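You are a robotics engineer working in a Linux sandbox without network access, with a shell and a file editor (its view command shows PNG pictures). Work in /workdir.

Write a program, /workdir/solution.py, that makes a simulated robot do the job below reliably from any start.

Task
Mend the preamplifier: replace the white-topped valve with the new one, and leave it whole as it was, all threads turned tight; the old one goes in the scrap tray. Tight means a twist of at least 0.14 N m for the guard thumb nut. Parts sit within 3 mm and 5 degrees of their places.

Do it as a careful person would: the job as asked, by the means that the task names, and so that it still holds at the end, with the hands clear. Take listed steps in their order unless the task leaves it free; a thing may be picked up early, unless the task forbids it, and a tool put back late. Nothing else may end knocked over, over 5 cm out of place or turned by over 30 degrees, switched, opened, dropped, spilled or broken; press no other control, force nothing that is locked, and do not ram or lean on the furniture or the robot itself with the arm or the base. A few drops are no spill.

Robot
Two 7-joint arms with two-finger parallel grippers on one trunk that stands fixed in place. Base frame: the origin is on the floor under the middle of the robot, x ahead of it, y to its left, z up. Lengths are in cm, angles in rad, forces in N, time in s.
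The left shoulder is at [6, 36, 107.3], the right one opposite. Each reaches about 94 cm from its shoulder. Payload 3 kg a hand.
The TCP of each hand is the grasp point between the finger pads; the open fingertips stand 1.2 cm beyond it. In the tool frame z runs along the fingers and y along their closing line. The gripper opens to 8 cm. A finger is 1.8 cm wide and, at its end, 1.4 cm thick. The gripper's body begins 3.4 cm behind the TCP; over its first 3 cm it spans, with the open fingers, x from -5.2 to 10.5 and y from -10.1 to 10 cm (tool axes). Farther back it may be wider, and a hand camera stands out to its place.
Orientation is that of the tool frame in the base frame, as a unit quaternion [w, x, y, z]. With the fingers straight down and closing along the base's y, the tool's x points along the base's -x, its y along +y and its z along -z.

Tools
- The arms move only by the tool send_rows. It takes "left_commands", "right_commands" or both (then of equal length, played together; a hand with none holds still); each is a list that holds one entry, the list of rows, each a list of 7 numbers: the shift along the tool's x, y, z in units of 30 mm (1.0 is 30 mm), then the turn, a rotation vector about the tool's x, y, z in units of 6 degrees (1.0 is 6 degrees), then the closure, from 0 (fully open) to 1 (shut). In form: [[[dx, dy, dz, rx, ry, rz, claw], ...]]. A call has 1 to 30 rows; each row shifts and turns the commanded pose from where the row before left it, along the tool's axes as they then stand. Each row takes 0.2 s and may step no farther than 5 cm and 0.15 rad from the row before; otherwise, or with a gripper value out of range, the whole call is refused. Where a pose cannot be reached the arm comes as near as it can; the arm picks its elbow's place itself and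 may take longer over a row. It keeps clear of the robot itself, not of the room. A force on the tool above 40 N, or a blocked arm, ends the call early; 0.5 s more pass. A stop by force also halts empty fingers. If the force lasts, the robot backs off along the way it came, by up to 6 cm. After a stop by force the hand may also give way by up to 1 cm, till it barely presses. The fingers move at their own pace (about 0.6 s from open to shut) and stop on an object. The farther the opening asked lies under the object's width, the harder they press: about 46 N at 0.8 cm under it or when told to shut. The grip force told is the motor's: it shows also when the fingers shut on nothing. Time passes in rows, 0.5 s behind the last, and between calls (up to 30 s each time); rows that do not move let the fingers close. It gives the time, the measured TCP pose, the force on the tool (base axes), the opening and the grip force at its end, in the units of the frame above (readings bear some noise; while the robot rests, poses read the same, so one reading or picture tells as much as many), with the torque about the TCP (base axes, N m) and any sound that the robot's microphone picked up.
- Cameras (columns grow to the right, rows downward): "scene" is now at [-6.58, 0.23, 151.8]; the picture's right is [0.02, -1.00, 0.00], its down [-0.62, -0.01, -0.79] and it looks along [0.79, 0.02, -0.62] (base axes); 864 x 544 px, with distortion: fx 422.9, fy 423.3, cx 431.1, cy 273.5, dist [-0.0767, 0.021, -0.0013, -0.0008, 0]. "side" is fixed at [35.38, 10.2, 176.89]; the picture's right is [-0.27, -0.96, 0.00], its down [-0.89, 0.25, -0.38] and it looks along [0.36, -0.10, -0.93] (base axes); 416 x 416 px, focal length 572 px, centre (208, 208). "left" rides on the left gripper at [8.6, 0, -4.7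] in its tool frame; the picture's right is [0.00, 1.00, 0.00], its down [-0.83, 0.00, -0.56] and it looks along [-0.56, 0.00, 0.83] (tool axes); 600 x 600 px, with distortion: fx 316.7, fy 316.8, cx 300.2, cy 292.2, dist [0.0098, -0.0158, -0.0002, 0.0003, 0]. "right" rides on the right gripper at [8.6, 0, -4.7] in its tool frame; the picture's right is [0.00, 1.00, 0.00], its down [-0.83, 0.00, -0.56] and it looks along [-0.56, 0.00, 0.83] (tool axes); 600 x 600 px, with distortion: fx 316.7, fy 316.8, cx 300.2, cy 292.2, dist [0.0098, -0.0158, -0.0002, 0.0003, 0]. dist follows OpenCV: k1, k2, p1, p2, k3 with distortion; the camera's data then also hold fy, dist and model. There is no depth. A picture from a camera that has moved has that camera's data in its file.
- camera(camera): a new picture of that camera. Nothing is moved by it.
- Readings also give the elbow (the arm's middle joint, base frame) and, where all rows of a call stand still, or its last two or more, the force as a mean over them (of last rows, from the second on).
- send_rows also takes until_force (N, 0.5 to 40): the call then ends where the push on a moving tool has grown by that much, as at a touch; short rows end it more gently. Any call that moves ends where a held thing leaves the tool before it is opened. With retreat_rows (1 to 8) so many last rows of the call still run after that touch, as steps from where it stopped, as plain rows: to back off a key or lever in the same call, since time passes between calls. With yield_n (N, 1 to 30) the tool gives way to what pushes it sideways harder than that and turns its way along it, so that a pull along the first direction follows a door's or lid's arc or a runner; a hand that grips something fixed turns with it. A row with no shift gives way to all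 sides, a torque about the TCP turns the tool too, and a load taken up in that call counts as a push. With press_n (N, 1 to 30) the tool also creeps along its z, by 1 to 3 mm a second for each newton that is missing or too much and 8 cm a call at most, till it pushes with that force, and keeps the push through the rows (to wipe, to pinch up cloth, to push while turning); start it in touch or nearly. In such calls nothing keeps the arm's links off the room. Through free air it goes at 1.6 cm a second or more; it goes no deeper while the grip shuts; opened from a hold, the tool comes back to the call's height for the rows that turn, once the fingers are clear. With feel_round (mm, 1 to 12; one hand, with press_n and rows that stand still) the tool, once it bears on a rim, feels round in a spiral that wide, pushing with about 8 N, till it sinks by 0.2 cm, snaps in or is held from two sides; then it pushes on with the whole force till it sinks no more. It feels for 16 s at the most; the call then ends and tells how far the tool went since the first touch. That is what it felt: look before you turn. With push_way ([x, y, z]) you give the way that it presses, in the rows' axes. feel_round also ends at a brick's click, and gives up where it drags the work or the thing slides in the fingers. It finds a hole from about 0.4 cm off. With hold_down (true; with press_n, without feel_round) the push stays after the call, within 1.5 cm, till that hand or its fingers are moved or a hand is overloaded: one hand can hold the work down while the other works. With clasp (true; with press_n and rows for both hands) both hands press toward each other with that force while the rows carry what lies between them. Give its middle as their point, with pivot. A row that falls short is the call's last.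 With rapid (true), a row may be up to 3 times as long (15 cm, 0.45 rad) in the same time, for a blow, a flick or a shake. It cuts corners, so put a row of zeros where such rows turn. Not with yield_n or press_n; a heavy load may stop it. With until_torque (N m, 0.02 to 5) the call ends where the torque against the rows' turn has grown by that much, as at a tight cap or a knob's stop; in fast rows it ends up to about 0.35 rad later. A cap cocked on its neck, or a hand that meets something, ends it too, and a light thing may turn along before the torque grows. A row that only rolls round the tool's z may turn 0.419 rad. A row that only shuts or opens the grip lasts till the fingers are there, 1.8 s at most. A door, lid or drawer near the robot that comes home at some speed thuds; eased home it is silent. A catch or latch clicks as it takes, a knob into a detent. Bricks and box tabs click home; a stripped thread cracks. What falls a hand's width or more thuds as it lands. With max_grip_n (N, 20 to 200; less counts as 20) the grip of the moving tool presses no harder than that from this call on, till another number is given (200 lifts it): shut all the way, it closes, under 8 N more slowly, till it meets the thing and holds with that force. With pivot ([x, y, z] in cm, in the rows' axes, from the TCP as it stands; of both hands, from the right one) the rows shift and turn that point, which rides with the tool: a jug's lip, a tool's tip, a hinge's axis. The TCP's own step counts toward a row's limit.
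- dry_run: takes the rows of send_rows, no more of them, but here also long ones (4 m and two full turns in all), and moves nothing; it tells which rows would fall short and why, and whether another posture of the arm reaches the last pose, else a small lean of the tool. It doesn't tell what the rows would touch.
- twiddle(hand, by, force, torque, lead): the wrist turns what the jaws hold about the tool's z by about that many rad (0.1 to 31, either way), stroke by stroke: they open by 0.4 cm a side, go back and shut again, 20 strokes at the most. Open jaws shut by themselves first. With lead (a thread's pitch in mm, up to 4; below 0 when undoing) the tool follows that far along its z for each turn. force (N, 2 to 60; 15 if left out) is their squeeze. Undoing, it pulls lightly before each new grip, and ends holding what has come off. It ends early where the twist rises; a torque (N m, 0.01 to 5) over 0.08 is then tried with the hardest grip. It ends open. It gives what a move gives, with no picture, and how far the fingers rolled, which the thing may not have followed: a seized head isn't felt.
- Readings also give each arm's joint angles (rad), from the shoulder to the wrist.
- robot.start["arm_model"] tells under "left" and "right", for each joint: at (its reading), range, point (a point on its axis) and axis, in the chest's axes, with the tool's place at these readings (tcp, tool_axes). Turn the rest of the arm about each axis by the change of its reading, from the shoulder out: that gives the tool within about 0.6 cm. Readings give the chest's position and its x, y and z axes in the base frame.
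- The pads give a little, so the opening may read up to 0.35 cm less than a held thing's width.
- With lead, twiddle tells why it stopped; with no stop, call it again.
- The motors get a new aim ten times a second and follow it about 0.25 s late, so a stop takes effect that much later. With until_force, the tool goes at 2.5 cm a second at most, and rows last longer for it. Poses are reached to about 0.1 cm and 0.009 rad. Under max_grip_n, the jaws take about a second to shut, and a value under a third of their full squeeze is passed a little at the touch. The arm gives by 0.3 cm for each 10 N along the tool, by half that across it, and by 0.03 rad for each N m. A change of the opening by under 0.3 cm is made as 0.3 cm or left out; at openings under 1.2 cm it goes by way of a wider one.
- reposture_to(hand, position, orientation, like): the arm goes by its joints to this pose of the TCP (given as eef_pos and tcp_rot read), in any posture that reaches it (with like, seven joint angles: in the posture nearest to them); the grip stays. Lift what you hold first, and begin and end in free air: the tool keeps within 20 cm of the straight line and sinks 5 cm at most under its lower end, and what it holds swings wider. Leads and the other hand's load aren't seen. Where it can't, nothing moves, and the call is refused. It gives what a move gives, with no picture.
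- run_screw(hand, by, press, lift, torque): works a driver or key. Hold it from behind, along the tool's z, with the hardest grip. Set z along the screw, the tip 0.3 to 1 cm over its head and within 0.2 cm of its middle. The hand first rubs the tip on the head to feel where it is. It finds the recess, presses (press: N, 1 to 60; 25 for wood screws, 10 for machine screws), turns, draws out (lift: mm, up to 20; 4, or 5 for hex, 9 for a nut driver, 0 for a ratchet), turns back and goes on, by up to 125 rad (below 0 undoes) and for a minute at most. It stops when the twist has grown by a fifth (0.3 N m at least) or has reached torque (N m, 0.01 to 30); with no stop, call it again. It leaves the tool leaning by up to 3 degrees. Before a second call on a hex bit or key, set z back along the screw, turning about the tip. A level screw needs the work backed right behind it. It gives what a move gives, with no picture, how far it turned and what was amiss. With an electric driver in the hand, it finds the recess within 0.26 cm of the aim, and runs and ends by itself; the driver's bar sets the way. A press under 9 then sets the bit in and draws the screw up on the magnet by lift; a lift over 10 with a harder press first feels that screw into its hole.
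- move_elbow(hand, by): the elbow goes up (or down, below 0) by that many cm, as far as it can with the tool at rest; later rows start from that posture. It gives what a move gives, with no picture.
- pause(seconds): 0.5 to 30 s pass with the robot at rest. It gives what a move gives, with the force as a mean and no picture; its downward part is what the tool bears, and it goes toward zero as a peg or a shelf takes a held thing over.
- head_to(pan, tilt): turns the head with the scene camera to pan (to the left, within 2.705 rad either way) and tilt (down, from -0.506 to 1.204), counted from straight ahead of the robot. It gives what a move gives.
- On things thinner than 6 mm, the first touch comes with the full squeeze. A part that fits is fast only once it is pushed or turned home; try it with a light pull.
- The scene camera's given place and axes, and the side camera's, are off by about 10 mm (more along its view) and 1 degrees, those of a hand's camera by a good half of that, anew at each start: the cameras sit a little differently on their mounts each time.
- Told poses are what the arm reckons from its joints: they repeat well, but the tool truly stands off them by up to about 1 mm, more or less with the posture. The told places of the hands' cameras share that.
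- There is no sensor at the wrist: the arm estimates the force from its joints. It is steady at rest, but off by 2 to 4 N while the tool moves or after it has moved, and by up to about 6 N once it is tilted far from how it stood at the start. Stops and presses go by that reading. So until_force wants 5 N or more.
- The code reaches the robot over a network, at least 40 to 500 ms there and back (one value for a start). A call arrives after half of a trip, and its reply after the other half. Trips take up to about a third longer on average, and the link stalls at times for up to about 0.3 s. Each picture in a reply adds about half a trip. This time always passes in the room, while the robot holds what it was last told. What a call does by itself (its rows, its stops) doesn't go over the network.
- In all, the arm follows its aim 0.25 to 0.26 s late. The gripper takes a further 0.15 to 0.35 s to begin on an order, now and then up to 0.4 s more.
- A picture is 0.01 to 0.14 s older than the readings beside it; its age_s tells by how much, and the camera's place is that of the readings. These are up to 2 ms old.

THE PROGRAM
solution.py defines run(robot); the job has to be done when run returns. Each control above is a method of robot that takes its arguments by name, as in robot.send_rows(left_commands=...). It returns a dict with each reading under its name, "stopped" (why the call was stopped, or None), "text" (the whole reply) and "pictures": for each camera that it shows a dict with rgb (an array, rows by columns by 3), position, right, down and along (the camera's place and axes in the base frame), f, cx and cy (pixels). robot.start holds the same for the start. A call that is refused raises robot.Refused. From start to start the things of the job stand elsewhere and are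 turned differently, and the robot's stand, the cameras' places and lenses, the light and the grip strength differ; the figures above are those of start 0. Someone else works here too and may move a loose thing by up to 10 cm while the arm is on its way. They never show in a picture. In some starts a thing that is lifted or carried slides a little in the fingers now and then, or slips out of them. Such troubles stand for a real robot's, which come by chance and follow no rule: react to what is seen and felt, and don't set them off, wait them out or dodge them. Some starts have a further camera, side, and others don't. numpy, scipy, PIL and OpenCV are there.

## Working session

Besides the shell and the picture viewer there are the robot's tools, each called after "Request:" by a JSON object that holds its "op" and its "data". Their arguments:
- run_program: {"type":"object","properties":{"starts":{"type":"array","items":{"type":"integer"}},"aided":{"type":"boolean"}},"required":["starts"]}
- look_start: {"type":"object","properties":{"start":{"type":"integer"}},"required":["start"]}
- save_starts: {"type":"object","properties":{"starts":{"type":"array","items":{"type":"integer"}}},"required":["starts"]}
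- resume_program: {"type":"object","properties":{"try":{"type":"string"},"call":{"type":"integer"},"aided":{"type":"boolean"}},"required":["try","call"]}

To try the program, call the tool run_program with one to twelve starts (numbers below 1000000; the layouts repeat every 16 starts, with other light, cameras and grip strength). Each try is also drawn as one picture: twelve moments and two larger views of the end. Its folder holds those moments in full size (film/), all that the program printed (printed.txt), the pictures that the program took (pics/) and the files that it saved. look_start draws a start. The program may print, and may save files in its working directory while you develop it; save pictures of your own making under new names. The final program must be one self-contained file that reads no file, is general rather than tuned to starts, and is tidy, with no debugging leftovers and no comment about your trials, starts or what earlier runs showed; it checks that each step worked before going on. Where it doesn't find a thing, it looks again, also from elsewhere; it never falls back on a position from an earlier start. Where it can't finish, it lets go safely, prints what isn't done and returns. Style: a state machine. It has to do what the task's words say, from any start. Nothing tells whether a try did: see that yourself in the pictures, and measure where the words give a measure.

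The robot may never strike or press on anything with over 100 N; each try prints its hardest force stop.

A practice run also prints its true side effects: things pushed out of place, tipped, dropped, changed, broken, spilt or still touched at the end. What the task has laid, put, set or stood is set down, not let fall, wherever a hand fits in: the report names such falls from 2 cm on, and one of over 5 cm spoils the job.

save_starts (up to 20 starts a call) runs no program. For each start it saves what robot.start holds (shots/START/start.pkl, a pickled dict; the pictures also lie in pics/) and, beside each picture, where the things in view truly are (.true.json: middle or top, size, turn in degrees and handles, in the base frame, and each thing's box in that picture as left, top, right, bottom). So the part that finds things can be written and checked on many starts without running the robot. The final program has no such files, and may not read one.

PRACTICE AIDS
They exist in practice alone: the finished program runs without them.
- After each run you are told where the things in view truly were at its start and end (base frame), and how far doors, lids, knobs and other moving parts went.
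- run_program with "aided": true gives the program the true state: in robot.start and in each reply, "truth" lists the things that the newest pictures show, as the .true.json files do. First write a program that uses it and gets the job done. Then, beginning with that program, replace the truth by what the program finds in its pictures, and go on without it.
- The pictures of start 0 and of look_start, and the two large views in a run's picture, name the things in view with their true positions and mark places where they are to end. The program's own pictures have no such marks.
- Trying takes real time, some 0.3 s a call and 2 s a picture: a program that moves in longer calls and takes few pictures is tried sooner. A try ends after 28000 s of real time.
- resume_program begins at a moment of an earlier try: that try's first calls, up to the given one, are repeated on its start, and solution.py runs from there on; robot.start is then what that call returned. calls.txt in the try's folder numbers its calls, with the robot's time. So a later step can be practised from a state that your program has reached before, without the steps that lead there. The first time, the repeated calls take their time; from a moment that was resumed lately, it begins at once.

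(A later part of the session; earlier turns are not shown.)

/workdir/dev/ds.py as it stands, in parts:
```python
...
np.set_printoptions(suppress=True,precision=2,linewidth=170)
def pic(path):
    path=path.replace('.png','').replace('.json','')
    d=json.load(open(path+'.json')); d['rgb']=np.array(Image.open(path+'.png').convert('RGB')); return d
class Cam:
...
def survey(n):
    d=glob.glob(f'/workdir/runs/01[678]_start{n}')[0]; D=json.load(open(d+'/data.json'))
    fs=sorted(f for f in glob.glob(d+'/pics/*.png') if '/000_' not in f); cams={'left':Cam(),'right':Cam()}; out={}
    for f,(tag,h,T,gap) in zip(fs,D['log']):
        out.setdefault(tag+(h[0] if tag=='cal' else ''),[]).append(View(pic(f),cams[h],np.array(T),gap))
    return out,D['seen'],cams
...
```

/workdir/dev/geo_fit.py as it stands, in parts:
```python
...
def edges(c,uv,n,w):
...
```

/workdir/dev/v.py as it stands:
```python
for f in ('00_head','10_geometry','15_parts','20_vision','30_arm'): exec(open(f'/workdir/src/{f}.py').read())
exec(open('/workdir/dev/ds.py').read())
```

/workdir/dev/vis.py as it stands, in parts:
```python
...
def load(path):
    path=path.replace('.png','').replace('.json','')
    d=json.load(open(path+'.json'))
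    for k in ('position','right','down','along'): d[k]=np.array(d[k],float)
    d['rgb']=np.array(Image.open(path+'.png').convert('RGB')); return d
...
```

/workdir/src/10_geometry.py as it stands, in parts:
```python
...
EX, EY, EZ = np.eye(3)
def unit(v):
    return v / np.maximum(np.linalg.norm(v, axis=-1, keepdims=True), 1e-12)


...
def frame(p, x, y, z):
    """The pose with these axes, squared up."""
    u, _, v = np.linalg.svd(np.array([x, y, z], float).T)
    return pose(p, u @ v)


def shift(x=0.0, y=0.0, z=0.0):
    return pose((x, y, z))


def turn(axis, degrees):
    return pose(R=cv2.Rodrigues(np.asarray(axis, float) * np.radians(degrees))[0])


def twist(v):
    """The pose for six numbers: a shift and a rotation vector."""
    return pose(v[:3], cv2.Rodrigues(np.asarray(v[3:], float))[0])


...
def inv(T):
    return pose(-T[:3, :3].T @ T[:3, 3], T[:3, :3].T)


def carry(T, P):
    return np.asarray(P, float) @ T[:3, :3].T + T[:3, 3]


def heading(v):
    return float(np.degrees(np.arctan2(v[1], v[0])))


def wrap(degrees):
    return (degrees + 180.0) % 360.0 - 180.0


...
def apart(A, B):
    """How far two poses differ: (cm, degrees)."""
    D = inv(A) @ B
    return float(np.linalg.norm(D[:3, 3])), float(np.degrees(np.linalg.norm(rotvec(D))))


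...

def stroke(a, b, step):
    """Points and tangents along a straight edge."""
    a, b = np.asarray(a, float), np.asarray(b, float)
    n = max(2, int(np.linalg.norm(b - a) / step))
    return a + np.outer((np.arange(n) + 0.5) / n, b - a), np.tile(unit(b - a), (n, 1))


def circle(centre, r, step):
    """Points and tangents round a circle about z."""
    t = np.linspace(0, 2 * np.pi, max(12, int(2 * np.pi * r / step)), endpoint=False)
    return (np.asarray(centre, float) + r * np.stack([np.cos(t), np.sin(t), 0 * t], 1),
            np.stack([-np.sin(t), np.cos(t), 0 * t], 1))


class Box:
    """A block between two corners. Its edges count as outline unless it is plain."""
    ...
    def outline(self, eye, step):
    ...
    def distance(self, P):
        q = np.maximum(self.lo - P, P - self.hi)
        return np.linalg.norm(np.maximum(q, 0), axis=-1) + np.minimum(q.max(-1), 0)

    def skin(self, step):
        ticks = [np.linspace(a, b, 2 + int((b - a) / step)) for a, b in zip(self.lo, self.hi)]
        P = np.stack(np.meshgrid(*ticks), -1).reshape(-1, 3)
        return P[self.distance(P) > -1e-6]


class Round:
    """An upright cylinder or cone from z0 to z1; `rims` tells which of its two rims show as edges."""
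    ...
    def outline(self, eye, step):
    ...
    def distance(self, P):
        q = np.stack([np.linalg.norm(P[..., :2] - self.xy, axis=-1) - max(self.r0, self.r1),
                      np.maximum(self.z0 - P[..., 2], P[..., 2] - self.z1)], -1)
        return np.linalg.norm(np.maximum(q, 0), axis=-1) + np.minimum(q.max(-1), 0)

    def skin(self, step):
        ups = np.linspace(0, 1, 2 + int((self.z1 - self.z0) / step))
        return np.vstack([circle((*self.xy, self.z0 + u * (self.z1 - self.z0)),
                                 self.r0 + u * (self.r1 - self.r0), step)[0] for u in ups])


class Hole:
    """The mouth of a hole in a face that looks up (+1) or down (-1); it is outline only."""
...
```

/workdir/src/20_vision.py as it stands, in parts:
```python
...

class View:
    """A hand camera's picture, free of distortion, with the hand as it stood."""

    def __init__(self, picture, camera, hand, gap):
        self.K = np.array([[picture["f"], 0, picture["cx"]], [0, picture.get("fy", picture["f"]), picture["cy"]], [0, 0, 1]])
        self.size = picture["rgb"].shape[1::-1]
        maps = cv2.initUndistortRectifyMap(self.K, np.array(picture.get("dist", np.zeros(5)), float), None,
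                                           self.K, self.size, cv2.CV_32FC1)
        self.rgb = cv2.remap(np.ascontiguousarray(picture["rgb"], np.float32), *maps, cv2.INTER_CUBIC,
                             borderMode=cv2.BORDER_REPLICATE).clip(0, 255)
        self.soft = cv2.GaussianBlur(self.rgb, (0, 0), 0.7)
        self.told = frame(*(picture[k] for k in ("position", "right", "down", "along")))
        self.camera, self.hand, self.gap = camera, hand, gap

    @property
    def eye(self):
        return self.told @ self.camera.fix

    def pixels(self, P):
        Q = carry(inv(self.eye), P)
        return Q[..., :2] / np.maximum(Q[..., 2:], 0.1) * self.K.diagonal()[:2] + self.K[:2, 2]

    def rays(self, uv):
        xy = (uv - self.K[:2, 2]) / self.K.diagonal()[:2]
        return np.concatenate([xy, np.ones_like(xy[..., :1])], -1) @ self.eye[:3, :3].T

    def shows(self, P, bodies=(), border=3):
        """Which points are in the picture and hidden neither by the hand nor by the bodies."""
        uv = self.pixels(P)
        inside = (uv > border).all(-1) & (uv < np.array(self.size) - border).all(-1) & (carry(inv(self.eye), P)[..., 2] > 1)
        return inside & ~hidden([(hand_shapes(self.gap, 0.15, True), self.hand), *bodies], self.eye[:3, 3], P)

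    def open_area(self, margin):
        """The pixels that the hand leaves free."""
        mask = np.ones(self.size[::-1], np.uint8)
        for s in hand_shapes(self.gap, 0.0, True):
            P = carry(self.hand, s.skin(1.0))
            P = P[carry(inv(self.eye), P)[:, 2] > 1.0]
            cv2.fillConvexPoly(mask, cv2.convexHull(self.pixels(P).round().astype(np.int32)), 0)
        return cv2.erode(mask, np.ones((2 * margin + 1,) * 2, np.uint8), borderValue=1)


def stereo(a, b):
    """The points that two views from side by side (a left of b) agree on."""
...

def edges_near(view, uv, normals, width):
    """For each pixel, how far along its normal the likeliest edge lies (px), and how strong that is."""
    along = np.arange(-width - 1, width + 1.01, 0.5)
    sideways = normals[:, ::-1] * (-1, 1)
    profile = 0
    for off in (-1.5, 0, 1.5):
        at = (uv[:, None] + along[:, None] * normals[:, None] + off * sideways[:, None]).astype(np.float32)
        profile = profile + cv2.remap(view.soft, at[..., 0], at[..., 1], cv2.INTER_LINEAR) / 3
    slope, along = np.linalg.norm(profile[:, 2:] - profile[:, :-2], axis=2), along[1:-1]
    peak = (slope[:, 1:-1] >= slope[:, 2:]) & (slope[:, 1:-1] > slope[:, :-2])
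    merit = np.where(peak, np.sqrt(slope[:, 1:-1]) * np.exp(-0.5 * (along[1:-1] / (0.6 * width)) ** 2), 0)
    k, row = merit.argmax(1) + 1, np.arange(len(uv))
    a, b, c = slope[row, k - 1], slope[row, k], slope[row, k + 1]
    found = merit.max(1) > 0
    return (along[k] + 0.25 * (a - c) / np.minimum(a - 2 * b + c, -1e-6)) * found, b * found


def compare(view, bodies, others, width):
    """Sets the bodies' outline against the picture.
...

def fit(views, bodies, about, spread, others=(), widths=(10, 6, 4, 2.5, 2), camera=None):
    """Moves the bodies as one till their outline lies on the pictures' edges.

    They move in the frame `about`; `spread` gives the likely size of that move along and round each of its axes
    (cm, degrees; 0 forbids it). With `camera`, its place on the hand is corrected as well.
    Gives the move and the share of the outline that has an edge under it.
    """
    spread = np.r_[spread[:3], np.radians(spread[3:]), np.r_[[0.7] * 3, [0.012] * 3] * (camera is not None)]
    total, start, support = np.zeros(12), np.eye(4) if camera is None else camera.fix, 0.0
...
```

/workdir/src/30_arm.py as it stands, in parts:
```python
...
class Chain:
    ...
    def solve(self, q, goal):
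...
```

View /tmp/a.png

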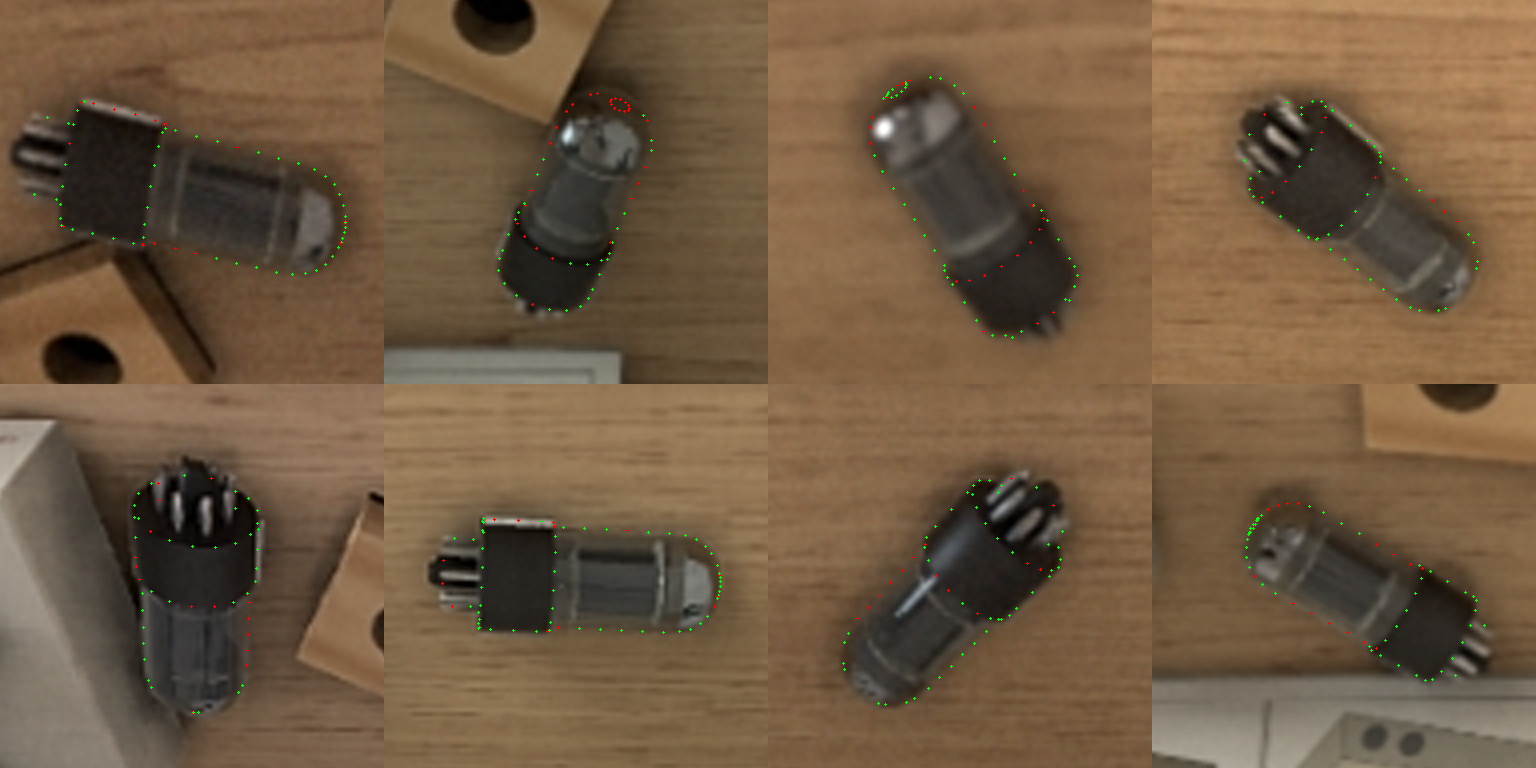

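```bash
cd /workdir
cat > src/00_head.py <<'E'
import itertools

import cv2
import numpy as np
from scipy.spatial.transform import Rotation

E
python - <<'E'
s=open('/workdir/src/10_geometry.py').read()
s=s.replace('''def stroke(a, b, step):''','''def lattice(xs, ys, zs):
    return np.array(list(itertools.product(xs, ys, zs)), float)


def stroke(a, b, step):''')
open('/workdir/src/10_geometry.py','w').write(s+'\n\n')
E
cat > src/15_parts.py <<'E'
# ---------------------------------------------------------------- the parts


class Kind:
    """One sort of part: its shapes, points inside it by their tint, and how it can rest on the bench."""

    def __init__(self, shapes, tints, rests=(np.eye(4),), yaws=(0,)):
        self.shapes, self.tints, self.rests, self.yaws = shapes, tints, rests, yaws
        self.skin = skin(shapes, 0.7)
        self.middle = np.vstack(list(tints.values())).mean(0)
        self.round = len(yaws) == 1

    def border(self, T):
        """Points on the bench just outside the part's footprint."""
        P = carry(T, self.skin)
        hull = cv2.convexHull(P[:, :2].astype(np.float32))[:, 0]
        rim = np.vstack([np.linspace(a, b, 12) for a, b in zip(hull, np.roll(hull, 1, 0))])
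        run = np.cumsum(np.linalg.norm(np.diff(rim, axis=0, prepend=rim[:1]), axis=1))
        rim = rim[np.searchsorted(run, np.linspace(0, run[-1], 20, endpoint=False))]
        out = unit(np.roll(rim, -1, 0) - np.roll(rim, 1, 0))[:, ::-1] * (-1, 1)
        return np.column_stack([rim + 1.1 * out, np.full(len(rim), P[:, 2].min())])


STUD_Y, STUD_TOP, SOCKET_TOP, CHASSIS_TOP = 5.6, 15.5, 6.05, 4.45
AMP = Kind(
    [Box((-3.82, -7.95, 0), (7.19, 7.95, CHASSIS_TOP)), Box((4.17, -3.94, CHASSIS_TOP), (6.88, 3.94, 8.41)),
     Box((-4.9, -6.45, 1.55), (-3.82, -1.7, 3.15), plain=True), Round(1.66, CHASSIS_TOP, SOCKET_TOP),
     *[s for y in (-STUD_Y, STUD_Y) for s in (Round(0.5, CHASSIS_TOP, 13.4, y=y, rims=(False, True)),
                                              Round(0.24, 13.4, STUD_TOP - 0.1, y=y, rims=(False, False)))]],
    {"pale": np.vstack([lattice([-3], [-0.5, 1.5, 3.5, 7], [3]), lattice([-3, 0, 3], [-7.2, 7.2], [3.8])]),
     "grey": lattice([5.5], [-3, 0, 3], [7.5])},
    yaws=range(-30, 31, 6))
NUT = Kind(
    [Round(0.65, 0, 0.39, plain=True), Round(1.05, 0.39, 1.51), Hole(0.25, 1.51)],
    {"brass": lattice([-0.55, 0.55], [-0.55, 0.55], [0.6, 1.1])})
PLATE = Kind(
    [Box((-2.18, -6.8, 0), (2.18, 6.8, 0.98)), Hole(1.19, 0.98), Hole(0.33, 0.98, y=-STUD_Y), Hole(0.33, 0.98, y=STUD_Y)],
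    {"dark": lattice([-1.5, 1.5], [-6, -3, 0, 3, 6], [0.5])},
    yaws=range(0, 180, 10))
SHIELD = Kind(
    [Round(1.92, 0, 8.65), Hole(1.0, 8.65)],
    {"grey": lattice([-0.9, 0.9], [-0.9, 0.9], [0.8, 3.1, 5.5, 7.8])})
LYING = shift(z=1.55) @ turn(EY, 92.4) @ shift(z=-4.1)
VALVE = Kind(
    [Round(0.38, 0, 1.4, rims=(False, False)), Round(0.92, 0.4, 1.4, rims=(False, False)), Round(1.53, 1.4, 3.38),
     *[Round(r0, z0, z1, r1=r1, rims=(False, False)) for (r0, z0), (r1, z1)
       in itertools.pairwise([(1.39, 3.38), (1.39, 7.0), (1.2, 7.6), (0.8, 7.98), (0.29, 8.17)])]],
    {"black": lattice([-0.7, 0.7], [-0.7, 0.7], [1.9, 2.8]), "grey": lattice([-0.4, 0.4], [-0.4, 0.4], [1, 4.2, 5.6, 7])},
    rests=(LYING,), yaws=range(0, 360, 15))
HOLDER = Kind(
    [Box((-2.5, -2.5, 0), (2.5, 2.5, 2.0)), Hole(1.04, 2.0)],
    {"shade": lattice([-0.3, 0.3], [-0.3, 0.3], [2]), "wood": circle((0, 0, 2), 1.85, 0.9)[0]},
    yaws=range(0, 90, 15))
TRAY = Kind(
    [Box((-6.17, -3.6, 0), (6.17, 3.6, 2.2))],
    {"red": lattice([-5.2, -2, 2, 5.2], [-2.7, 0, 2.7], [1.2])},
    yaws=range(0, 180, 12))


class Part:
    """A thing of the job. It rides on its parent (another part or a hand) or stands on the bench by itself."""

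    def __init__(self, name, kind, parent=None, local=None):
        self.name, self.kind, self.parent, self.local = name, kind, parent, local
        self.seat = local

    @property
    def pose(self):
        return self.local if self.parent is None else self.parent.pose @ self.local

    @pose.setter
    def pose(self, T):
        self.local = T if self.parent is None else inv(self.parent.pose) @ T

    @property
    def body(self):
        return self.kind.shapes, self.pose

    @property
    def middle(self):
        return carry(self.pose, self.kind.middle)

    def attach(self, parent, T=None):
        T = self.pose if T is None else T
        self.parent = parent
        self.pose = T


def finger_shapes(gap, grow=0.0):
    """The fingers, in the tool frame."""
    return [box for s in (-1, 1) for box in (
        Box((-0.95 - grow, s * (gap / 2 - grow), -0.8), (0.95 + grow, s * (gap / 2 + 1.5 + grow), 1.2 + grow)),
        Box((-1.1 - grow, s * (gap / 2 + 0.3), -3.4), (1.1 + grow, s * (gap / 2 + 2.7), -0.8)))]


PALM = [Box((-2.6, -10.2, -6.0), (2.6, 10.2, -3.4))]
HAND = [*PALM, Box((-3.2, -10.3, -10.5), (3.2, 10.3, -6.0)), Box((-5.4, -1.8, -10.0), (-2.0, 1.8, -5.6)),
        Box((6.8, -1.6, -7.0), (10.6, 1.6, -3.2)), Box((3.0, -1.0, -12.0), (9.0, 1.0, -6.5)),
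        Round(4.6, -14.0, -10.0), Round(5.6, -26.0, -14.0)]
HAND_SKIN = skin(HAND, 2.0)


E
python - <<'E'
s=open('/workdir/src/20_vision.py').read()
s=s.replace("hand_shapes(self.gap, 0.15, True)","PALM + finger_shapes(self.gap, 0.15)").replace("hand_shapes(self.gap, 0.0, True)","PALM + finger_shapes(self.gap)")
s=s.replace('''class View:''','''class Camera:
    """What is learnt about a hand's camera: how it truly sits on its mount, and the bench's colour in it."""

    def __init__(self):
        self.fix, self.wood = np.eye(4), None


class View:''')
s=s.replace('''        self.camera, self.hand, self.gap = camera, hand, gap
''','''        self.camera, self.hand, self.gap, self.tints = camera, hand, gap, None
''')
s=s.replace('''    def rays(self, uv):
        xy = (uv - self.K[:2, 2]) / self.K.diagonal()[:2]
        return np.concatenate([xy, np.ones_like(xy[..., :1])], -1) @ self.eye[:3, :3].T
''','''    def read(self, image, P):
        """An image's values where the points appear."""
        uv = np.clip(self.pixels(P).round().astype(int), 0, np.array(self.size) - 1)
        return image[uv[..., 1], uv[..., 0]]

    def sort_colours(self, bench, bodies=()):
        """Rates each pixel for each tint, against the wood at these points of the bench."""
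        bench = bench[self.shows(bench, bodies)]
        if len(bench) > 40:
            self.camera.wood = np.median(self.read(self.soft, bench), 0)
        wood = np.median(self.soft, (0, 1)) if self.camera.wood is None else self.camera.wood
        q = np.log((cv2.GaussianBlur(self.rgb, (0, 0), 1.3) + 2) / (wood + 2)).astype(np.float32)
        light, warm, cool = q.mean(-1), q[..., 0] - q[..., 1], q[..., 2] - q[..., 1]
        above = lambda value, limit, span: np.clip(0.5 + (value - limit) / span, 0, 1)
        grey, red = above(cool - warm, 0.15, 0.14), above(warm, 0.35, 0.3)
        self.tints = {"grey": grey, "red": red, "pale": grey * above(light, -0.4, 0.3),
                      "dark": grey * above(-light, 0.3, 0.3), "black": grey * above(-light, 0.6, 0.4),
                      "shade": above(-light, 0.7, 0.5), "wood": (1 - grey) * (1 - red) * above(light, -0.9, 0.3),
                      "brass": (1 - red) * (1 - grey) * np.maximum(above(-cool, 0.12, 0.12), 0.7 * above(-light, 0.3, 0.2))}
''')
i=s.index('def fit(views')
s=s[:i]+'''def fit(views, bodies, about, spread, others=(), slack=0.4, camera=None):
    """Moves the bodies as one till their outline lies on the pictures' edges, from up to `slack` cm off.

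    They move in the frame `about`; `spread` gives the likely size of that move along and round each of its axes
    (cm, degrees; 0 forbids it). With `camera`, its place on the hand is corrected as well.
    Gives the move and the share of the outline that has an edge under it.
    """
    spread = np.r_[spread[:3], np.radians(spread[3:]), np.r_[[0.7] * 3, [0.012] * 3] * (camera is not None)]
    total, start, support = np.zeros(12), np.eye(4) if camera is None else camera.fix, 0.0
    widths = np.array([min(22, slack * v.K[0, 0] / apart(v.eye, about)[0]) for v in views])
    while widths.max() > 0.7:
        here = about @ twist(total[:6])
        move, rows = here @ inv(about), []
        for view, width in zip(views, np.maximum(widths, 2.0)):
            P, g, off, strength = compare(view, [(s, move @ T) for s, T in bodies], others, width)
            lever = [np.hstack([g @ F[:3, :3], np.cross(P - F[:3, 3], g) @ F[:3, :3]]) for F in (here, view.eye)]
            rows.append(np.column_stack([lever[0], -lever[1], off, strength, np.full(len(P), max(0.45, width / 5))]))
        rows = np.vstack(rows)
        if len(rows) < 12:
            return np.eye(4), 0.0
        J, off, trust = rows[:, :12] * spread, rows[:, 12], np.clip((rows[:, 13] - 4) / 10, 0, 1)
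        before, left = total / np.maximum(spread, 1e-9), off * 0.4
        for _ in range(8):
            weight = trust / (1 + (left / rows[:, 14]) ** 2) ** 2
            step = np.linalg.solve(J.T @ (J * weight[:, None]) + 4 * np.eye(12), J.T @ (weight * off) - 4 * before)
            left = off - J @ step
        total += step * spread
        if camera is not None:
            camera.fix = start @ twist(total[6:])
        support = float(np.mean(trust * (np.abs(left) < 1.2)))
        widths *= 0.62 if camera is None else 0.76
    return about @ twist(total[:6]) @ inv(about), support


def likeness(views, kind, T, moves, seen):
    """How well the colours suit a part at T, shifted by each of the moves; `seen` tells which view shows which."""
    score = np.ones(len(moves))
    groups = [(tint, carry(T, P), 0.0) for tint, P in kind.tints.items()] + [("wood", kind.border(T), 0.35)]
    for tint, P, floor in groups:
        shares = [view.read(view.tints[tint], moves[:, None] + P).mean(1) for view in views]
        score *= floor + (1 - floor) * (shares * seen).sum(0) / np.maximum(seen.sum(0), 1)
    return score


def resemblance(views, kind, T, others):
    """The likeness at one pose, or None where no view shows it."""
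    P = carry(T, np.vstack(list(kind.tints.values())))
    seen = np.array([[view.shows(P, others).mean() > 0.7] for view in views])
    return float(likeness(views, kind, T, np.zeros((1, 3)), seen)[0]) if seen.any() else None


def search(views, kind, places, others, riders=(), tries=5):
    """Looks for a part that rests at one of the places: by colour, then by outline. Gives its pose and a rating.

    `riders` are bodies that it carries, in its own frame.
    """
    guesses = []
    for rest in kind.rests:
        middle = places + carry(rest, kind.middle)
        seen = np.array([view.shows(middle, others) for view in views]) & (distance(others, middle) > 0.8)
        if not seen.any():
            continue
        tint = next(iter(kind.tints))
        near = [view.read(cv2.blur(view.tints[tint], (25, 25)), middle) for view in views]
        keep = (near * seen).sum(0) > 0.06 * seen.sum(0)
        for yaw in kind.yaws if keep.any() else ():
            score = likeness(views, kind, turn(EZ, yaw) @ rest, places[keep], seen[:, keep])
            guesses += [(score[k], places[keep][k], yaw, rest) for k in np.argsort(-score)[:60] if score[k] > 0.12]
    best, tried = (None, 0.0), []
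    for _, place, yaw, rest in sorted(guesses, key=lambda guess: -guess[0]):
        if len(tried) == tries:
            break
        if any(np.linalg.norm(place - p) < 1.6 and abs(wrap(yaw - y)) < 35 and r is rest for p, y, r in tried):
            continue
        tried.append((place, yaw, rest))
        F = pose(place) @ turn(EZ, yaw)
        bodies = [(shapes, F @ rest @ T) for shapes, T in [(kind.shapes, np.eye(4)), *riders]]
        move, support = fit(views, bodies, F, (1, 1, 0, 0, 0, 0 if kind.round else 10), others, 0.8)
        rating = support * (resemblance(views, kind, move @ F @ rest, others) or 0.0) ** 0.5
        if rating > best[1]:
            best = move @ F @ rest, rating
    return best


'''
open('/workdir/src/20_vision.py','w').write(s)
s=open('/workdir/dev/ds.py').read()
s=s.replace("cams={'left':Cam(),'right':Cam()}","cams={'left':Camera(),'right':Camera()}")
open('/workdir/dev/ds.py','w').write(s)
E
cat > /tmp/f1.py <<'E'
exec(open('/workdir/dev/v.py').read())
import pickle,time
cal=pickle.load(open('/tmp/cal.pkl','rb')); TH=pickle.load(open('/tmp/things.pkl','rb'))
riders=[(PLATE.shapes,shift(z=13.42)),(SHIELD.shapes,shift(z=4.45)),(NUT.shapes,shift(0,5.6,14.4)),(NUT.shapes,shift(0,-5.6,14.4))]
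for n in range(16,32):
    V,seen,cams=survey(n); s=np.array([*seen['valve shield']['centre'][:2],80]); t=time.time()
    P=stereo(*V['first']); P=P[(P[:,2]>50)&(P[:,2]<110)]
    h,e=np.histogram(P[:,2],np.arange(50,110,.25)); z=e[np.convolve(h,np.ones(5),'same').argmax()]+.125; B=P[np.abs(P[:,2]-z)<1][::20]
    for v in V['first']: v.sort_colours(B)
    lo,hi=np.percentile(B,1,axis=0),np.percentile(B,99,axis=0)
    places=lattice(np.arange(lo[0],hi[0],.7),np.arange(lo[1],hi[1],.7),[z])
    T,r=search(V['first'],AMP,places,[],riders); out=f"{n} z={z:.1f} amp r={r:.2f} err={T[:3,3]-s} yaw {heading(T[:3,0]):.1f} t={time.time()-t:.1f}"
    for h in cams: cams[h].fix=cal[n][0][h]
    A=cal[n][1]['l']; o=[(AMP.shapes,A)]+[(sh,A@T) for sh,T in riders]
    vs=[V['left'][0],V['right'][0],V['call'][1],V['call'][3]]; B=lattice(s[0]+np.arange(-7,8,1.),s[1]+np.arange(-45,45,1.),[80])
    for v in vs: v.sort_colours(B,o)
    places=lattice(s[0]+np.arange(-7,28,.5),s[1]+np.arange(-70,50,.5),[80])
    for kind,name,T0 in((HOLDER,'holder',TH[n][1]),(VALVE,'valve',TH[n][0]@LYING),(TRAY,'tray',TH[n][2])):
        t=time.time(); T,r=search(vs,kind,places,o); e=apart(T,T0) if T is not None else (99,99)
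        T2,r2=search(vs,kind,places[np.linalg.norm(places-carry(T0,kind.middle),axis=1)>6],o)
        out+=f" | {name} r={r:.2f} ({r2:.2f}) e={e[0]:.2f},{e[1]:.0f} t={time.time()-t:.1f}"
    out+=' | false '+' '.join(f"{search(vs,k,places,o)[1]:.2f}" for k in(NUT,PLATE,SHIELD))
    print(out,flush=True)
E
python /tmp/f1.py
```

```text
16 z=80.9 amp r=0.23 err=[ 0.01 -0.17  0.88] yaw -1.1 t=0.7 | holder r=0.79 (0.11) e=0.01,90 t=1.1 | valve r=0.40 (0.17) e=0.03,0 t=2.5 | tray r=0.13 (0.27) e=3.05,95 t=1.2 | false 0.12 0.07 0.15
17 z=79.9 amp r=0.26 err=[ 0.05  0.01 -0.12] yaw -0.9 t=0.8 | holder r=0.81 (0.10) e=0.01,180 t=1.2 | valve r=0.38 (0.10) e=0.09,1 t=2.2 | tray r=0.12 (0.29) e=1.71,166 t=1.2 | false 0.14 0.07 0.17
18 z=80.1 amp r=0.56 err=[ 0.44 -0.1   0.12] yaw 0.8 t=0.7 | holder r=0.81 (0.14) e=0.03,179 t=1.1 | valve r=0.38 (0.11) e=0.05,2 t=2.2 | tray r=0.18 (0.15) e=3.20,89 t=1.2 | false 0.12 0.09 0.32
19 z=79.9 amp r=0.19 err=[-1.69  0.34 -0.12] yaw 2.1 t=0.7 | holder r=0.86 (0.10) e=0.00,90 t=1.1 | valve r=0.32 (0.13) e=0.07,2 t=2.1 | tray r=0.18 (0.23) e=0.41,169 t=1.2 | false 0.07 0.09 0.27
20 z=80.4 amp r=0.49 err=[ 0.54 -0.49  0.38] yaw 1.0 t=0.6 | holder r=0.81 (0.10) e=0.01,90 t=1.1 | valve r=0.24 (0.13) e=0.91,12 t=2.3 | tray r=0.17 (0.23) e=0.54,173 t=1.2 | false 0.15 0.07 0.24
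21 z=79.4 amp r=0.34 err=[-0.7   0.3  -0.62] yaw 0.4 t=0.7 | holder r=0.38 (0.18) e=0.29,90 t=1.2 | valve r=0.29 (0.17) e=0.75,13 t=2.4 | tray r=0.15 (0.06) e=3.85,77 t=1.2 | false 0.18 0.13 0.15
22 z=78.9 amp r=0.58 err=[ 0.48 -0.75 -1.12] yaw 0.7 t=0.7 | holder r=0.87 (0.17) e=0.00,180 t=1.3 | valve r=0.30 (0.30) e=53.22,150 t=2.5 | tray r=0.19 (0.28) e=0.60,150 t=1.2 | false 0.27 0.12 0.24
23 z=79.4 amp r=0.21 err=[ 0.91 -1.29 -0.62] yaw -0.0 t=0.6 | holder r=0.79 (0.16) e=0.01,90 t=1.2 | valve r=0.19 (0.12) e=0.74,15 t=2.4 | tray r=0.16 (0.05) e=2.87,106 t=1.2 | false 0.15 0.09 0.18
24 z=79.4 amp r=0.43 err=[ 0.49 -0.21 -0.62] yaw 1.5 t=0.7 | holder r=0.56 (0.12) e=0.02,103 t=1.1 | valve r=0.52 (0.10) e=0.06,0 t=2.4 | tray r=0.22 (0.21) e=3.51,92 t=1.2 | false 0.21 0.10 0.17
25 z=79.4 amp r=0.26 err=[-1.21 -0.82 -0.62] yaw -1.2 t=0.6 | holder r=0.52 (0.10) e=0.02,104 t=1.2 | valve r=0.13 (0.13) e=62.60,34 t=2.2 | tray r=0.25 (0.18) e=0.66,177 t=1.2 | false 0.08 0.09 0.28
26 z=79.6 amp r=0.56 err=[-0.27 -0.62 -0.38] yaw -0.5 t=0.7 | holder r=0.76 (0.15) e=0.02,88 t=1.2 | valve r=0.33 (0.20) e=0.30,7 t=2.3 | tray r=0.20 (0.28) e=3.33,89 t=1.2 | false 0.14 0.09 0.19
27 z=79.4 amp r=0.18 err=[12.08 12.89 -0.62] yaw -0.1 t=0.6 | holder r=0.86 (0.13) e=0.01,90 t=1.1 | valve r=0.36 (0.22) e=0.45,9 t=2.5 | tray r=0.15 (0.05) e=0.92,163 t=1.2 | false 0.15 0.13 0.21
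28 z=80.9 amp r=0.37 err=[-1.49 -0.37  0.88] yaw -1.6 t=0.7 | holder r=0.87 (0.14) e=0.01,90 t=1.1 | valve r=0.51 (0.15) e=0.02,0 t=2.4 | tray r=0.13 (0.14) e=2.30,88 t=1.3 | false 0.12 0.12 0.16
29 z=80.4 amp r=0.38 err=[0.91 0.97 0.38] yaw 0.7 t=0.7 | holder r=0.86 (0.15) e=0.01,90 t=1.2 | valve r=0.52 (0.23) e=0.04,1 t=2.5 | tray r=0.20 (0.27) e=2.97,92 t=1.2 | false 0.16 0.10 0.18
30 z=79.1 amp r=0.54 err=[ 0.57  0.05 -0.88] yaw 0.1 t=0.7 | holder r=0.48 (0.10) e=0.01,110 t=1.3 | valve r=0.21 (0.17) e=0.41,12 t=2.4 | tray r=0.23 (0.13) e=3.18,92 t=1.3 | false 0.09 0.11 0.17
31 z=79.9 amp r=0.24 err=[-1.84  1.18 -0.12] yaw 0.1 t=0.7 | holder r=0.83 (0.10) e=0.03,90 t=1.2 | valve r=0.39 (0.21) e=0.15,4 t=2.2 | tray r=0.17 (0.24) e=2.81,93 t=1.3 | false 0.09 0.12 0.19
```

```bash
cd /workdir; sed -i 's/zip(hull, np.roll(hull, 1, 0))/zip(hull, np.roll(hull, -1, 0))/; s/np.roll(rim, 1, 0))\[:, ::-1\] \* (-1, 1)/np.roll(rim, 1, 0))[:, ::-1] * (1, -1)/' src/15_parts.py; python -c "
exec(open('/workdir/dev/v.py').read())
print(TRAY.border(np.eye(4)).T)"; python /tmp/f1.py
```

```text
[[ 6.72  3.93  1.68 -0.56 -1.68 -3.93 -6.89 -7.27 -7.27 -7.27 -6.72 -3.93 -1.68  0.56  1.68  3.93  6.89  7.27  7.27  7.27]
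 [ 4.55  4.7   4.7   4.7   4.7   4.7   4.43  1.64 -0.33 -2.29 -4.55 -4.7  -4.7  -4.7  -4.7  -4.7  -4.43 -1.64  0.33  2.29]
 [ 0.    0.    0.    0.    0.    0.    0.    0.    0.    0.    0.    0.    0.    0.    0.    0.    0.    0.    0.    0.  ]]
16 z=80.9 amp r=0.30 err=[-1.04 -0.43  0.88] yaw -5.3 t=0.7 | holder r=0.82 (0.12) e=0.01,90 t=1.2 | valve r=0.52 (0.20) e=0.03,0 t=2.6 | tray r=0.28 (0.25) e=0.76,177 t=1.3 | false 0.28 0.07 0.15
17 z=79.9 amp r=0.31 err=[ 0.07  0.01 -0.12] yaw -0.6 t=0.7 | holder r=0.81 (0.10) e=0.01,180 t=1.2 | valve r=0.47 (0.11) e=0.09,1 t=2.2 | tray r=0.18 (0.24) e=1.21,180 t=1.2 | false 0.32 0.07 0.17
18 z=80.1 amp r=0.30 err=[ 1.22 -0.34  0.12] yaw 3.0 t=0.7 | holder r=0.83 (0.16) e=0.03,180 t=1.1 | valve r=0.29 (0.22) e=0.46,3 t=2.2 | tray r=0.36 (0.17) e=1.18,180 t=1.2 | false 0.18 0.25 0.16
19 z=79.9 amp r=0.41 err=[ 0.27  0.38 -0.12] yaw 0.7 t=0.7 | holder r=0.88 (0.12) e=0.00,90 t=1.2 | valve r=0.41 (0.21) e=0.07,2 t=2.1 | tray r=0.51 (0.20) e=0.23,180 t=1.2 | false 0.18 0.13 0.16
20 z=80.4 amp r=0.55 err=[ 0.55 -0.49  0.38] yaw 1.0 t=0.6 | holder r=0.83 (0.11) e=0.01,90 t=1.2 | valve r=0.36 (0.17) e=0.83,4 t=2.2 | tray r=0.62 (0.16) e=0.20,180 t=1.2 | false 0.11 0.13 0.16
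21 z=79.4 amp r=0.33 err=[-0.7   0.29 -0.62] yaw 0.2 t=0.6 | holder r=0.41 (0.13) e=0.03,141 t=1.1 | valve r=0.70 (0.19) e=0.07,0 t=2.3 | tray r=0.30 (0.07) e=1.48,179 t=1.2 | false 0.18 0.12 0.18
22 z=78.9 amp r=0.36 err=[ 1.11 -0.88 -1.12] yaw -5.5 t=0.6 | holder r=0.87 (0.18) e=0.00,180 t=1.3 | valve r=0.60 (0.26) e=0.03,0 t=2.6 | tray r=0.56 (0.19) e=0.20,179 t=1.2 | false 0.29 0.16 0.17
23 z=79.4 amp r=0.27 err=[-0.05 -0.05 -0.62] yaw -10.2 t=0.6 | holder r=0.80 (0.16) e=0.01,90 t=1.2 | valve r=0.21 (0.14) e=0.69,14 t=2.5 | tray r=0.37 (0.11) e=0.60,174 t=1.2 | false 0.15 0.19 0.13
24 z=79.4 amp r=0.68 err=[ 0.8  -0.23 -0.62] yaw -0.2 t=0.7 | holder r=0.63 (0.15) e=0.02,97 t=1.1 | valve r=0.76 (0.15) e=0.06,0 t=2.4 | tray r=0.33 (0.21) e=0.58,179 t=1.2 | false 0.33 0.21 0.19
25 z=79.4 amp r=0.56 err=[-0.34 -1.32 -0.62] yaw -0.0 t=0.6 | holder r=0.54 (0.11) e=0.02,99 t=1.2 | valve r=0.38 (0.20) e=0.26,9 t=2.2 | tray r=0.30 (0.24) e=0.54,174 t=1.3 | false 0.15 0.18 0.15
26 z=79.6 amp r=0.68 err=[-0.28 -0.62 -0.38] yaw -0.5 t=0.7 | holder r=0.44 (0.16) e=0.02,59 t=1.2 | valve r=0.57 (0.25) e=0.09,1 t=2.3 | tray r=0.55 (0.19) e=0.50,180 t=1.2 | false 0.11 0.15 0.13
27 z=79.4 amp r=0.29 err=[-0.28  0.01 -0.62] yaw -6.9 t=0.6 | holder r=0.86 (0.13) e=0.01,90 t=1.1 | valve r=0.61 (0.14) e=0.02,0 t=2.6 | tray r=0.45 (0.14) e=0.68,180 t=1.2 | false 0.32 0.15 0.14
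28 z=80.9 amp r=0.30 err=[ 0.57 -0.74  0.88] yaw 0.3 t=0.7 | holder r=0.87 (0.22) e=0.01,90 t=1.1 | valve r=0.29 (0.29) e=52.69,114 t=2.3 | tray r=0.27 (0.24) e=0.58,174 t=1.2 | false 0.30 0.18 0.15
29 z=80.4 amp r=0.47 err=[0.91 0.96 0.38] yaw 0.7 t=0.7 | holder r=0.87 (0.12) e=0.01,90 t=1.1 | valve r=0.66 (0.26) e=0.04,0 t=2.4 | tray r=0.27 (0.29) e=0.82,180 t=1.2 | false 0.22 0.24 0.20
30 z=79.1 amp r=0.25 err=[12.91 15.86 -0.88] yaw 8.8 t=0.6 | holder r=0.52 (0.10) e=0.01,165 t=1.3 | valve r=0.49 (0.19) e=0.24,5 t=2.3 | tray r=0.27 (0.07) e=1.19,180 t=1.2 | false 0.33 0.16 0.14
31 z=79.9 amp r=0.28 err=[15.72 14.42 -0.12] yaw -0.5 t=0.6 | holder r=0.85 (0.10) e=0.03,90 t=1.1 | valve r=0.50 (0.24) e=0.04,0 t=2.1 | tray r=0.42 (0.26) e=0.12,180 t=1.2 | false 0.44 0.21 0.15
```

```bash
cd /workdir; python - <<'E'
s=open('/workdir/src/20_vision.py').read()
i,j=s.index('def edges_near'),s.index('def likeness')
s=s[:i]+'''def outline(view, bodies, others):
    """The visible points of the bodies' outline: their places, pixels and normals, and the pixels that each
    moves along its normal for a cm's move along x, y and z."""
    eye, points, tangents = view.eye, [np.zeros((0, 3))], [np.zeros((0, 3))]
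    for shapes, T in bodies:
        local = carry(inv(T), eye[:3, 3])
        step = np.clip(np.linalg.norm(local - (0, 0, 4)) / 70, 0.12, 0.6)
        for shape in shapes:
            for P, D in shape.outline(local, step):
                points.append(carry(T, P))
                tangents.append(D @ T[:3, :3].T)
    P, D = np.vstack(points), np.vstack(tangents)
    seen = view.shows(P, [*bodies, *others], 5)
    P, D = P[seen], D[seen]
    uv, Q = view.pixels(P), carry(inv(eye), P)
    normals = unit(view.pixels(P + 0.01 * D) - uv)[:, ::-1] * (1, -1)
    g = normals * view.K.diagonal()[:2] / Q[:, 2:]
    return P, uv, normals, np.column_stack([g, -(g * Q[:, :2]).sum(1) / Q[:, 2]]) @ eye[:3, :3].T


def slopes(view, uv, normals, width):
    """How steeply the colour changes along each normal, in half-pixel steps from -width to width."""
    along, profile = np.arange(-width - 0.5, width + 0.51, 0.5), 0
    for off in (-1.5, 0, 1.5):
        at = (uv[:, None] + along[:, None] * normals[:, None] + off * normals[:, None, ::-1] * (-1, 1)).astype(np.float32)
        profile = profile + cv2.remap(view.soft, at[..., 0], at[..., 1], cv2.INTER_LINEAR, borderMode=cv2.BORDER_REPLICATE) / 3
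    return np.linalg.norm(profile[:, 2:] - profile[:, :-2], axis=2)


def nearest_edges(slope):
    """For each row of slopes, how far from the middle the likeliest edge lies (px), and how strong it is."""
    along = (np.arange(slope.shape[1]) - slope.shape[1] // 2) / 2
    peak = (slope[:, 1:-1] >= slope[:, 2:]) & (slope[:, 1:-1] > slope[:, :-2])
    merit = np.where(peak, np.sqrt(slope[:, 1:-1]) * np.exp(-0.5 * (along[1:-1] / (0.6 * along[-1])) ** 2), 0)
    k, row = merit.argmax(1) + 1, np.arange(len(slope))
    a, b, c = slope[row, k - 1], slope[row, k], slope[row, k + 1]
    found = merit.max(1) > 0
    return (along[k] + 0.25 * (a - c) / np.minimum(a - 2 * b + c, -1e-6)) * found, b * found


def vote(J, slope):
    """The move, in units of its spread, that puts most of the outline on edges; J gives the pixels for a unit."""
    dice, every = np.random.default_rng(0), 1 + len(J) // 500
    J, gain = J[::every], np.tanh(slope[::every] / 18).astype(np.float32)
    moves, rows = np.vstack([np.zeros(12), dice.normal(0, 0.85, (2500, 12))]), np.arange(len(J))
    free = np.abs(J).max(0) > 0
    for blur, scatter in ((3.0, 0.25), (2.0, 0.12), (1.0, 0.05), (1.0, 0.0)):
        soft = cv2.GaussianBlur(gain, (0, 1), blur)
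        k = np.clip((2 * moves @ J.T + gain.shape[1] / 2).astype(int), 0, gain.shape[1] - 1)
        score = soft[rows, k].mean(1) - 0.006 * (moves[:, free] ** 2).sum(1)
        moves = moves[np.argsort(-score)[:30]]
        moves = np.vstack([moves, np.repeat(moves, 30, 0) + dice.normal(0, scatter, (900, 12))])
    return moves[0]


def fit(views, bodies, about, spread, others=(), camera=None):
    """Moves the bodies as one till their outline lies on the pictures' edges.

    They move in the frame `about`; `spread` gives the likely size of that move along and round each of its axes
    (cm, degrees; 0 forbids it). With `camera`, its place on the hand is corrected as well.
    Gives the move and the share of the outline that has an edge under it.
    """
    spread = np.r_[spread[:3], np.radians(spread[3:]), np.r_[0.5, 0.5, 0.7, [0.01] * 3] * (camera is not None)]
    total, start, support = np.zeros(12), np.eye(4) if camera is None else camera.fix, 0.0
    for width in (40, 4, 2.5, 2, 2) if camera is None else (40, 12, 9, 6, 4, 3, 3, 2, 2, 2, 2):
        here = about @ twist(total[:6])
        levers, slope = [], []
        for view in views:
            P, uv, normals, g = outline(view, [(s, here @ inv(about) @ T) for s, T in bodies], others)
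            if len(P):
                lever = [np.hstack([g @ F[:3, :3], np.cross(P - F[:3, 3], g) @ F[:3, :3]]) for F in (here, view.eye)]
                levers.append(np.hstack([lever[0], -lever[1]]) * spread)
                slope.append(slopes(view, uv, normals, width))
        if sum(map(len, levers)) < 12:
            return np.eye(4), 0.0
        J, slope = np.vstack(levers), np.vstack(slope)
        if width > 20:
            step = vote(J, slope)
        else:
            off, strength = nearest_edges(slope)
            before, left, trust = total / np.maximum(spread, 1e-9), off * 0.4, np.clip((strength - 4) / 10, 0, 1)
            for _ in range(8):
                weight = trust / (1 + (left / max(0.45, width / 5)) ** 2) ** 2
                step = np.linalg.solve(J.T @ (J * weight[:, None]) + 2 * np.eye(12), J.T @ (weight * off) - 2 * before)
                left = off - J @ step
            support = float(np.mean(trust * (np.abs(left) < 1.2)))
        total += step * spread
        if camera is not None:
            camera.fix = start @ twist(total[6:])
    return about @ twist(total[:6]) @ inv(about), support


'''+s[j:]
s=s.replace("(1, 1, 0, 0, 0, 0 if kind.round else 10), others, 0.8)","(0.8, 0.8, 0, 0, 0, 0 if kind.round else 10), others)")
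open('/workdir/src/20_vision.py','w').write(s)
s=open('/workdir/dev/ds.py').read()
s=s.replace("def pic(path)","""def edges_near(v,uv,n,w): return nearest_edges(slopes(v,uv,n,w)) if len(uv) else (np.zeros(0),np.zeros(0))
def compare(v,bodies,others,w):
    P,uv,n,g=outline(v,bodies,others); return (P,g,*edges_near(v,uv,n,w))
def pic(path)""")
open('/workdir/dev/ds.py','w').write(s)
E
python /tmp/f1.py
```

```text
16 z=80.9 amp r=0.56 err=[-0.29 -0.57  0.88] yaw 0.1 t=0.9 | holder r=0.82 (0.12) e=0.01,90 t=1.2 | valve r=0.53 (0.25) e=0.03,0 t=2.6 | tray r=0.48 (0.26) e=0.09,180 t=1.3 | false 0.28 0.08 0.15
17 z=79.9 amp r=0.51 err=[ 0.78  0.   -0.12] yaw -0.9 t=0.8 | holder r=0.81 (0.12) e=0.01,180 t=1.2 | valve r=0.49 (0.11) e=0.09,1 t=2.3 | tray r=0.48 (0.29) e=0.02,180 t=1.4 | false 0.32 0.06 0.17
18 z=80.1 amp r=0.62 err=[ 0.33 -0.06  0.12] yaw 0.8 t=0.9 | holder r=0.83 (0.15) e=0.03,180 t=1.2 | valve r=0.52 (0.23) e=0.02,1 t=2.3 | tray r=0.71 (0.22) e=0.00,180 t=1.3 | false 0.27 0.24 0.16
19 z=79.9 amp r=0.43 err=[ 0.01  0.4  -0.12] yaw 1.3 t=0.9 | holder r=0.89 (0.12) e=0.00,180 t=1.2 | valve r=0.44 (0.19) e=0.06,1 t=2.1 | tray r=0.56 (0.22) e=0.03,180 t=1.3 | false 0.17 0.15 0.17
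20 z=80.4 amp r=0.56 err=[ 0.5  -0.48  0.38] yaw 0.9 t=0.8 | holder r=0.83 (0.12) e=0.01,90 t=1.2 | valve r=0.43 (0.21) e=0.18,5 t=2.2 | tray r=0.61 (0.16) e=0.20,180 t=1.3 | false 0.34 0.10 0.14
21 z=79.4 amp r=0.64 err=[ 0.28  0.22 -0.62] yaw -0.3 t=0.8 | holder r=0.84 (0.18) e=0.02,89 t=1.2 | valve r=0.71 (0.19) e=0.07,0 t=2.4 | tray r=0.60 (0.08) e=0.35,179 t=1.3 | false 0.15 0.15 0.19
22 z=78.9 amp r=0.66 err=[ 0.48 -0.75 -1.12] yaw 0.7 t=0.8 | holder r=0.87 (0.17) e=0.00,180 t=1.4 | valve r=0.60 (0.27) e=0.02,0 t=2.6 | tray r=0.58 (0.26) e=0.11,180 t=1.3 | false 0.29 0.21 0.17
23 z=79.4 amp r=0.60 err=[ 0.91 -0.25 -0.62] yaw 0.1 t=0.8 | holder r=0.80 (0.16) e=0.01,90 t=1.2 | valve r=0.44 (0.20) e=0.10,1 t=2.5 | tray r=0.57 (0.14) e=0.39,179 t=1.3 | false 0.11 0.20 0.17
24 z=79.4 amp r=0.68 err=[ 0.8  -0.23 -0.62] yaw -0.2 t=0.9 | holder r=0.89 (0.15) e=0.01,90 t=1.2 | valve r=0.76 (0.16) e=0.05,0 t=2.5 | tray r=0.71 (0.27) e=0.06,180 t=1.3 | false 0.33 0.21 0.18
25 z=79.4 amp r=0.57 err=[-0.35 -1.31 -0.62] yaw -0.0 t=0.8 | holder r=0.88 (0.12) e=0.01,90 t=1.3 | valve r=0.55 (0.21) e=0.05,0 t=2.2 | tray r=0.55 (0.20) e=0.23,179 t=1.3 | false 0.29 0.18 0.17
26 z=79.6 amp r=0.68 err=[-0.29 -0.62 -0.38] yaw -0.5 t=0.9 | holder r=0.45 (0.17) e=0.02,61 t=1.3 | valve r=0.58 (0.24) e=0.06,1 t=2.3 | tray r=0.66 (0.27) e=0.09,180 t=1.3 | false 0.23 0.14 0.18
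27 z=79.4 amp r=0.60 err=[ 0.38 -0.01 -0.62] yaw -0.1 t=0.8 | holder r=0.86 (0.15) e=0.01,90 t=1.2 | valve r=0.63 (0.20) e=0.03,0 t=2.6 | tray r=0.59 (0.16) e=0.25,180 t=1.3 | false 0.31 0.18 0.21
28 z=80.9 amp r=0.48 err=[-1.1  -0.34  0.88] yaw 0.7 t=1.0 | holder r=0.87 (0.20) e=0.01,90 t=1.2 | valve r=0.70 (0.31) e=0.01,0 t=2.3 | tray r=0.60 (0.26) e=0.28,180 t=1.3 | false 0.29 0.23 0.11
29 z=80.4 amp r=0.49 err=[0.45 1.02 0.38] yaw 0.0 t=0.8 | holder r=0.88 (0.12) e=0.01,90 t=1.2 | valve r=0.65 (0.28) e=0.04,0 t=2.5 | tray r=0.57 (0.29) e=0.02,180 t=1.3 | false 0.33 0.23 0.20
30 z=79.1 amp r=0.62 err=[ 0.57  0.05 -0.88] yaw 0.1 t=0.8 | holder r=0.94 (0.11) e=0.01,180 t=1.4 | valve r=0.54 (0.26) e=0.08,1 t=2.5 | tray r=0.56 (0.15) e=0.26,180 t=1.3 | false 0.33 0.18 0.18
31 z=79.9 amp r=0.62 err=[-0.72  0.57 -0.12] yaw 0.4 t=0.9 | holder r=0.84 (0.10) e=0.03,90 t=1.2 | valve r=0.50 (0.24) e=0.03,0 t=2.3 | tray r=0.52 (0.29) e=0.18,180 t=1.3 | false 0.44 0.21 0.16
```

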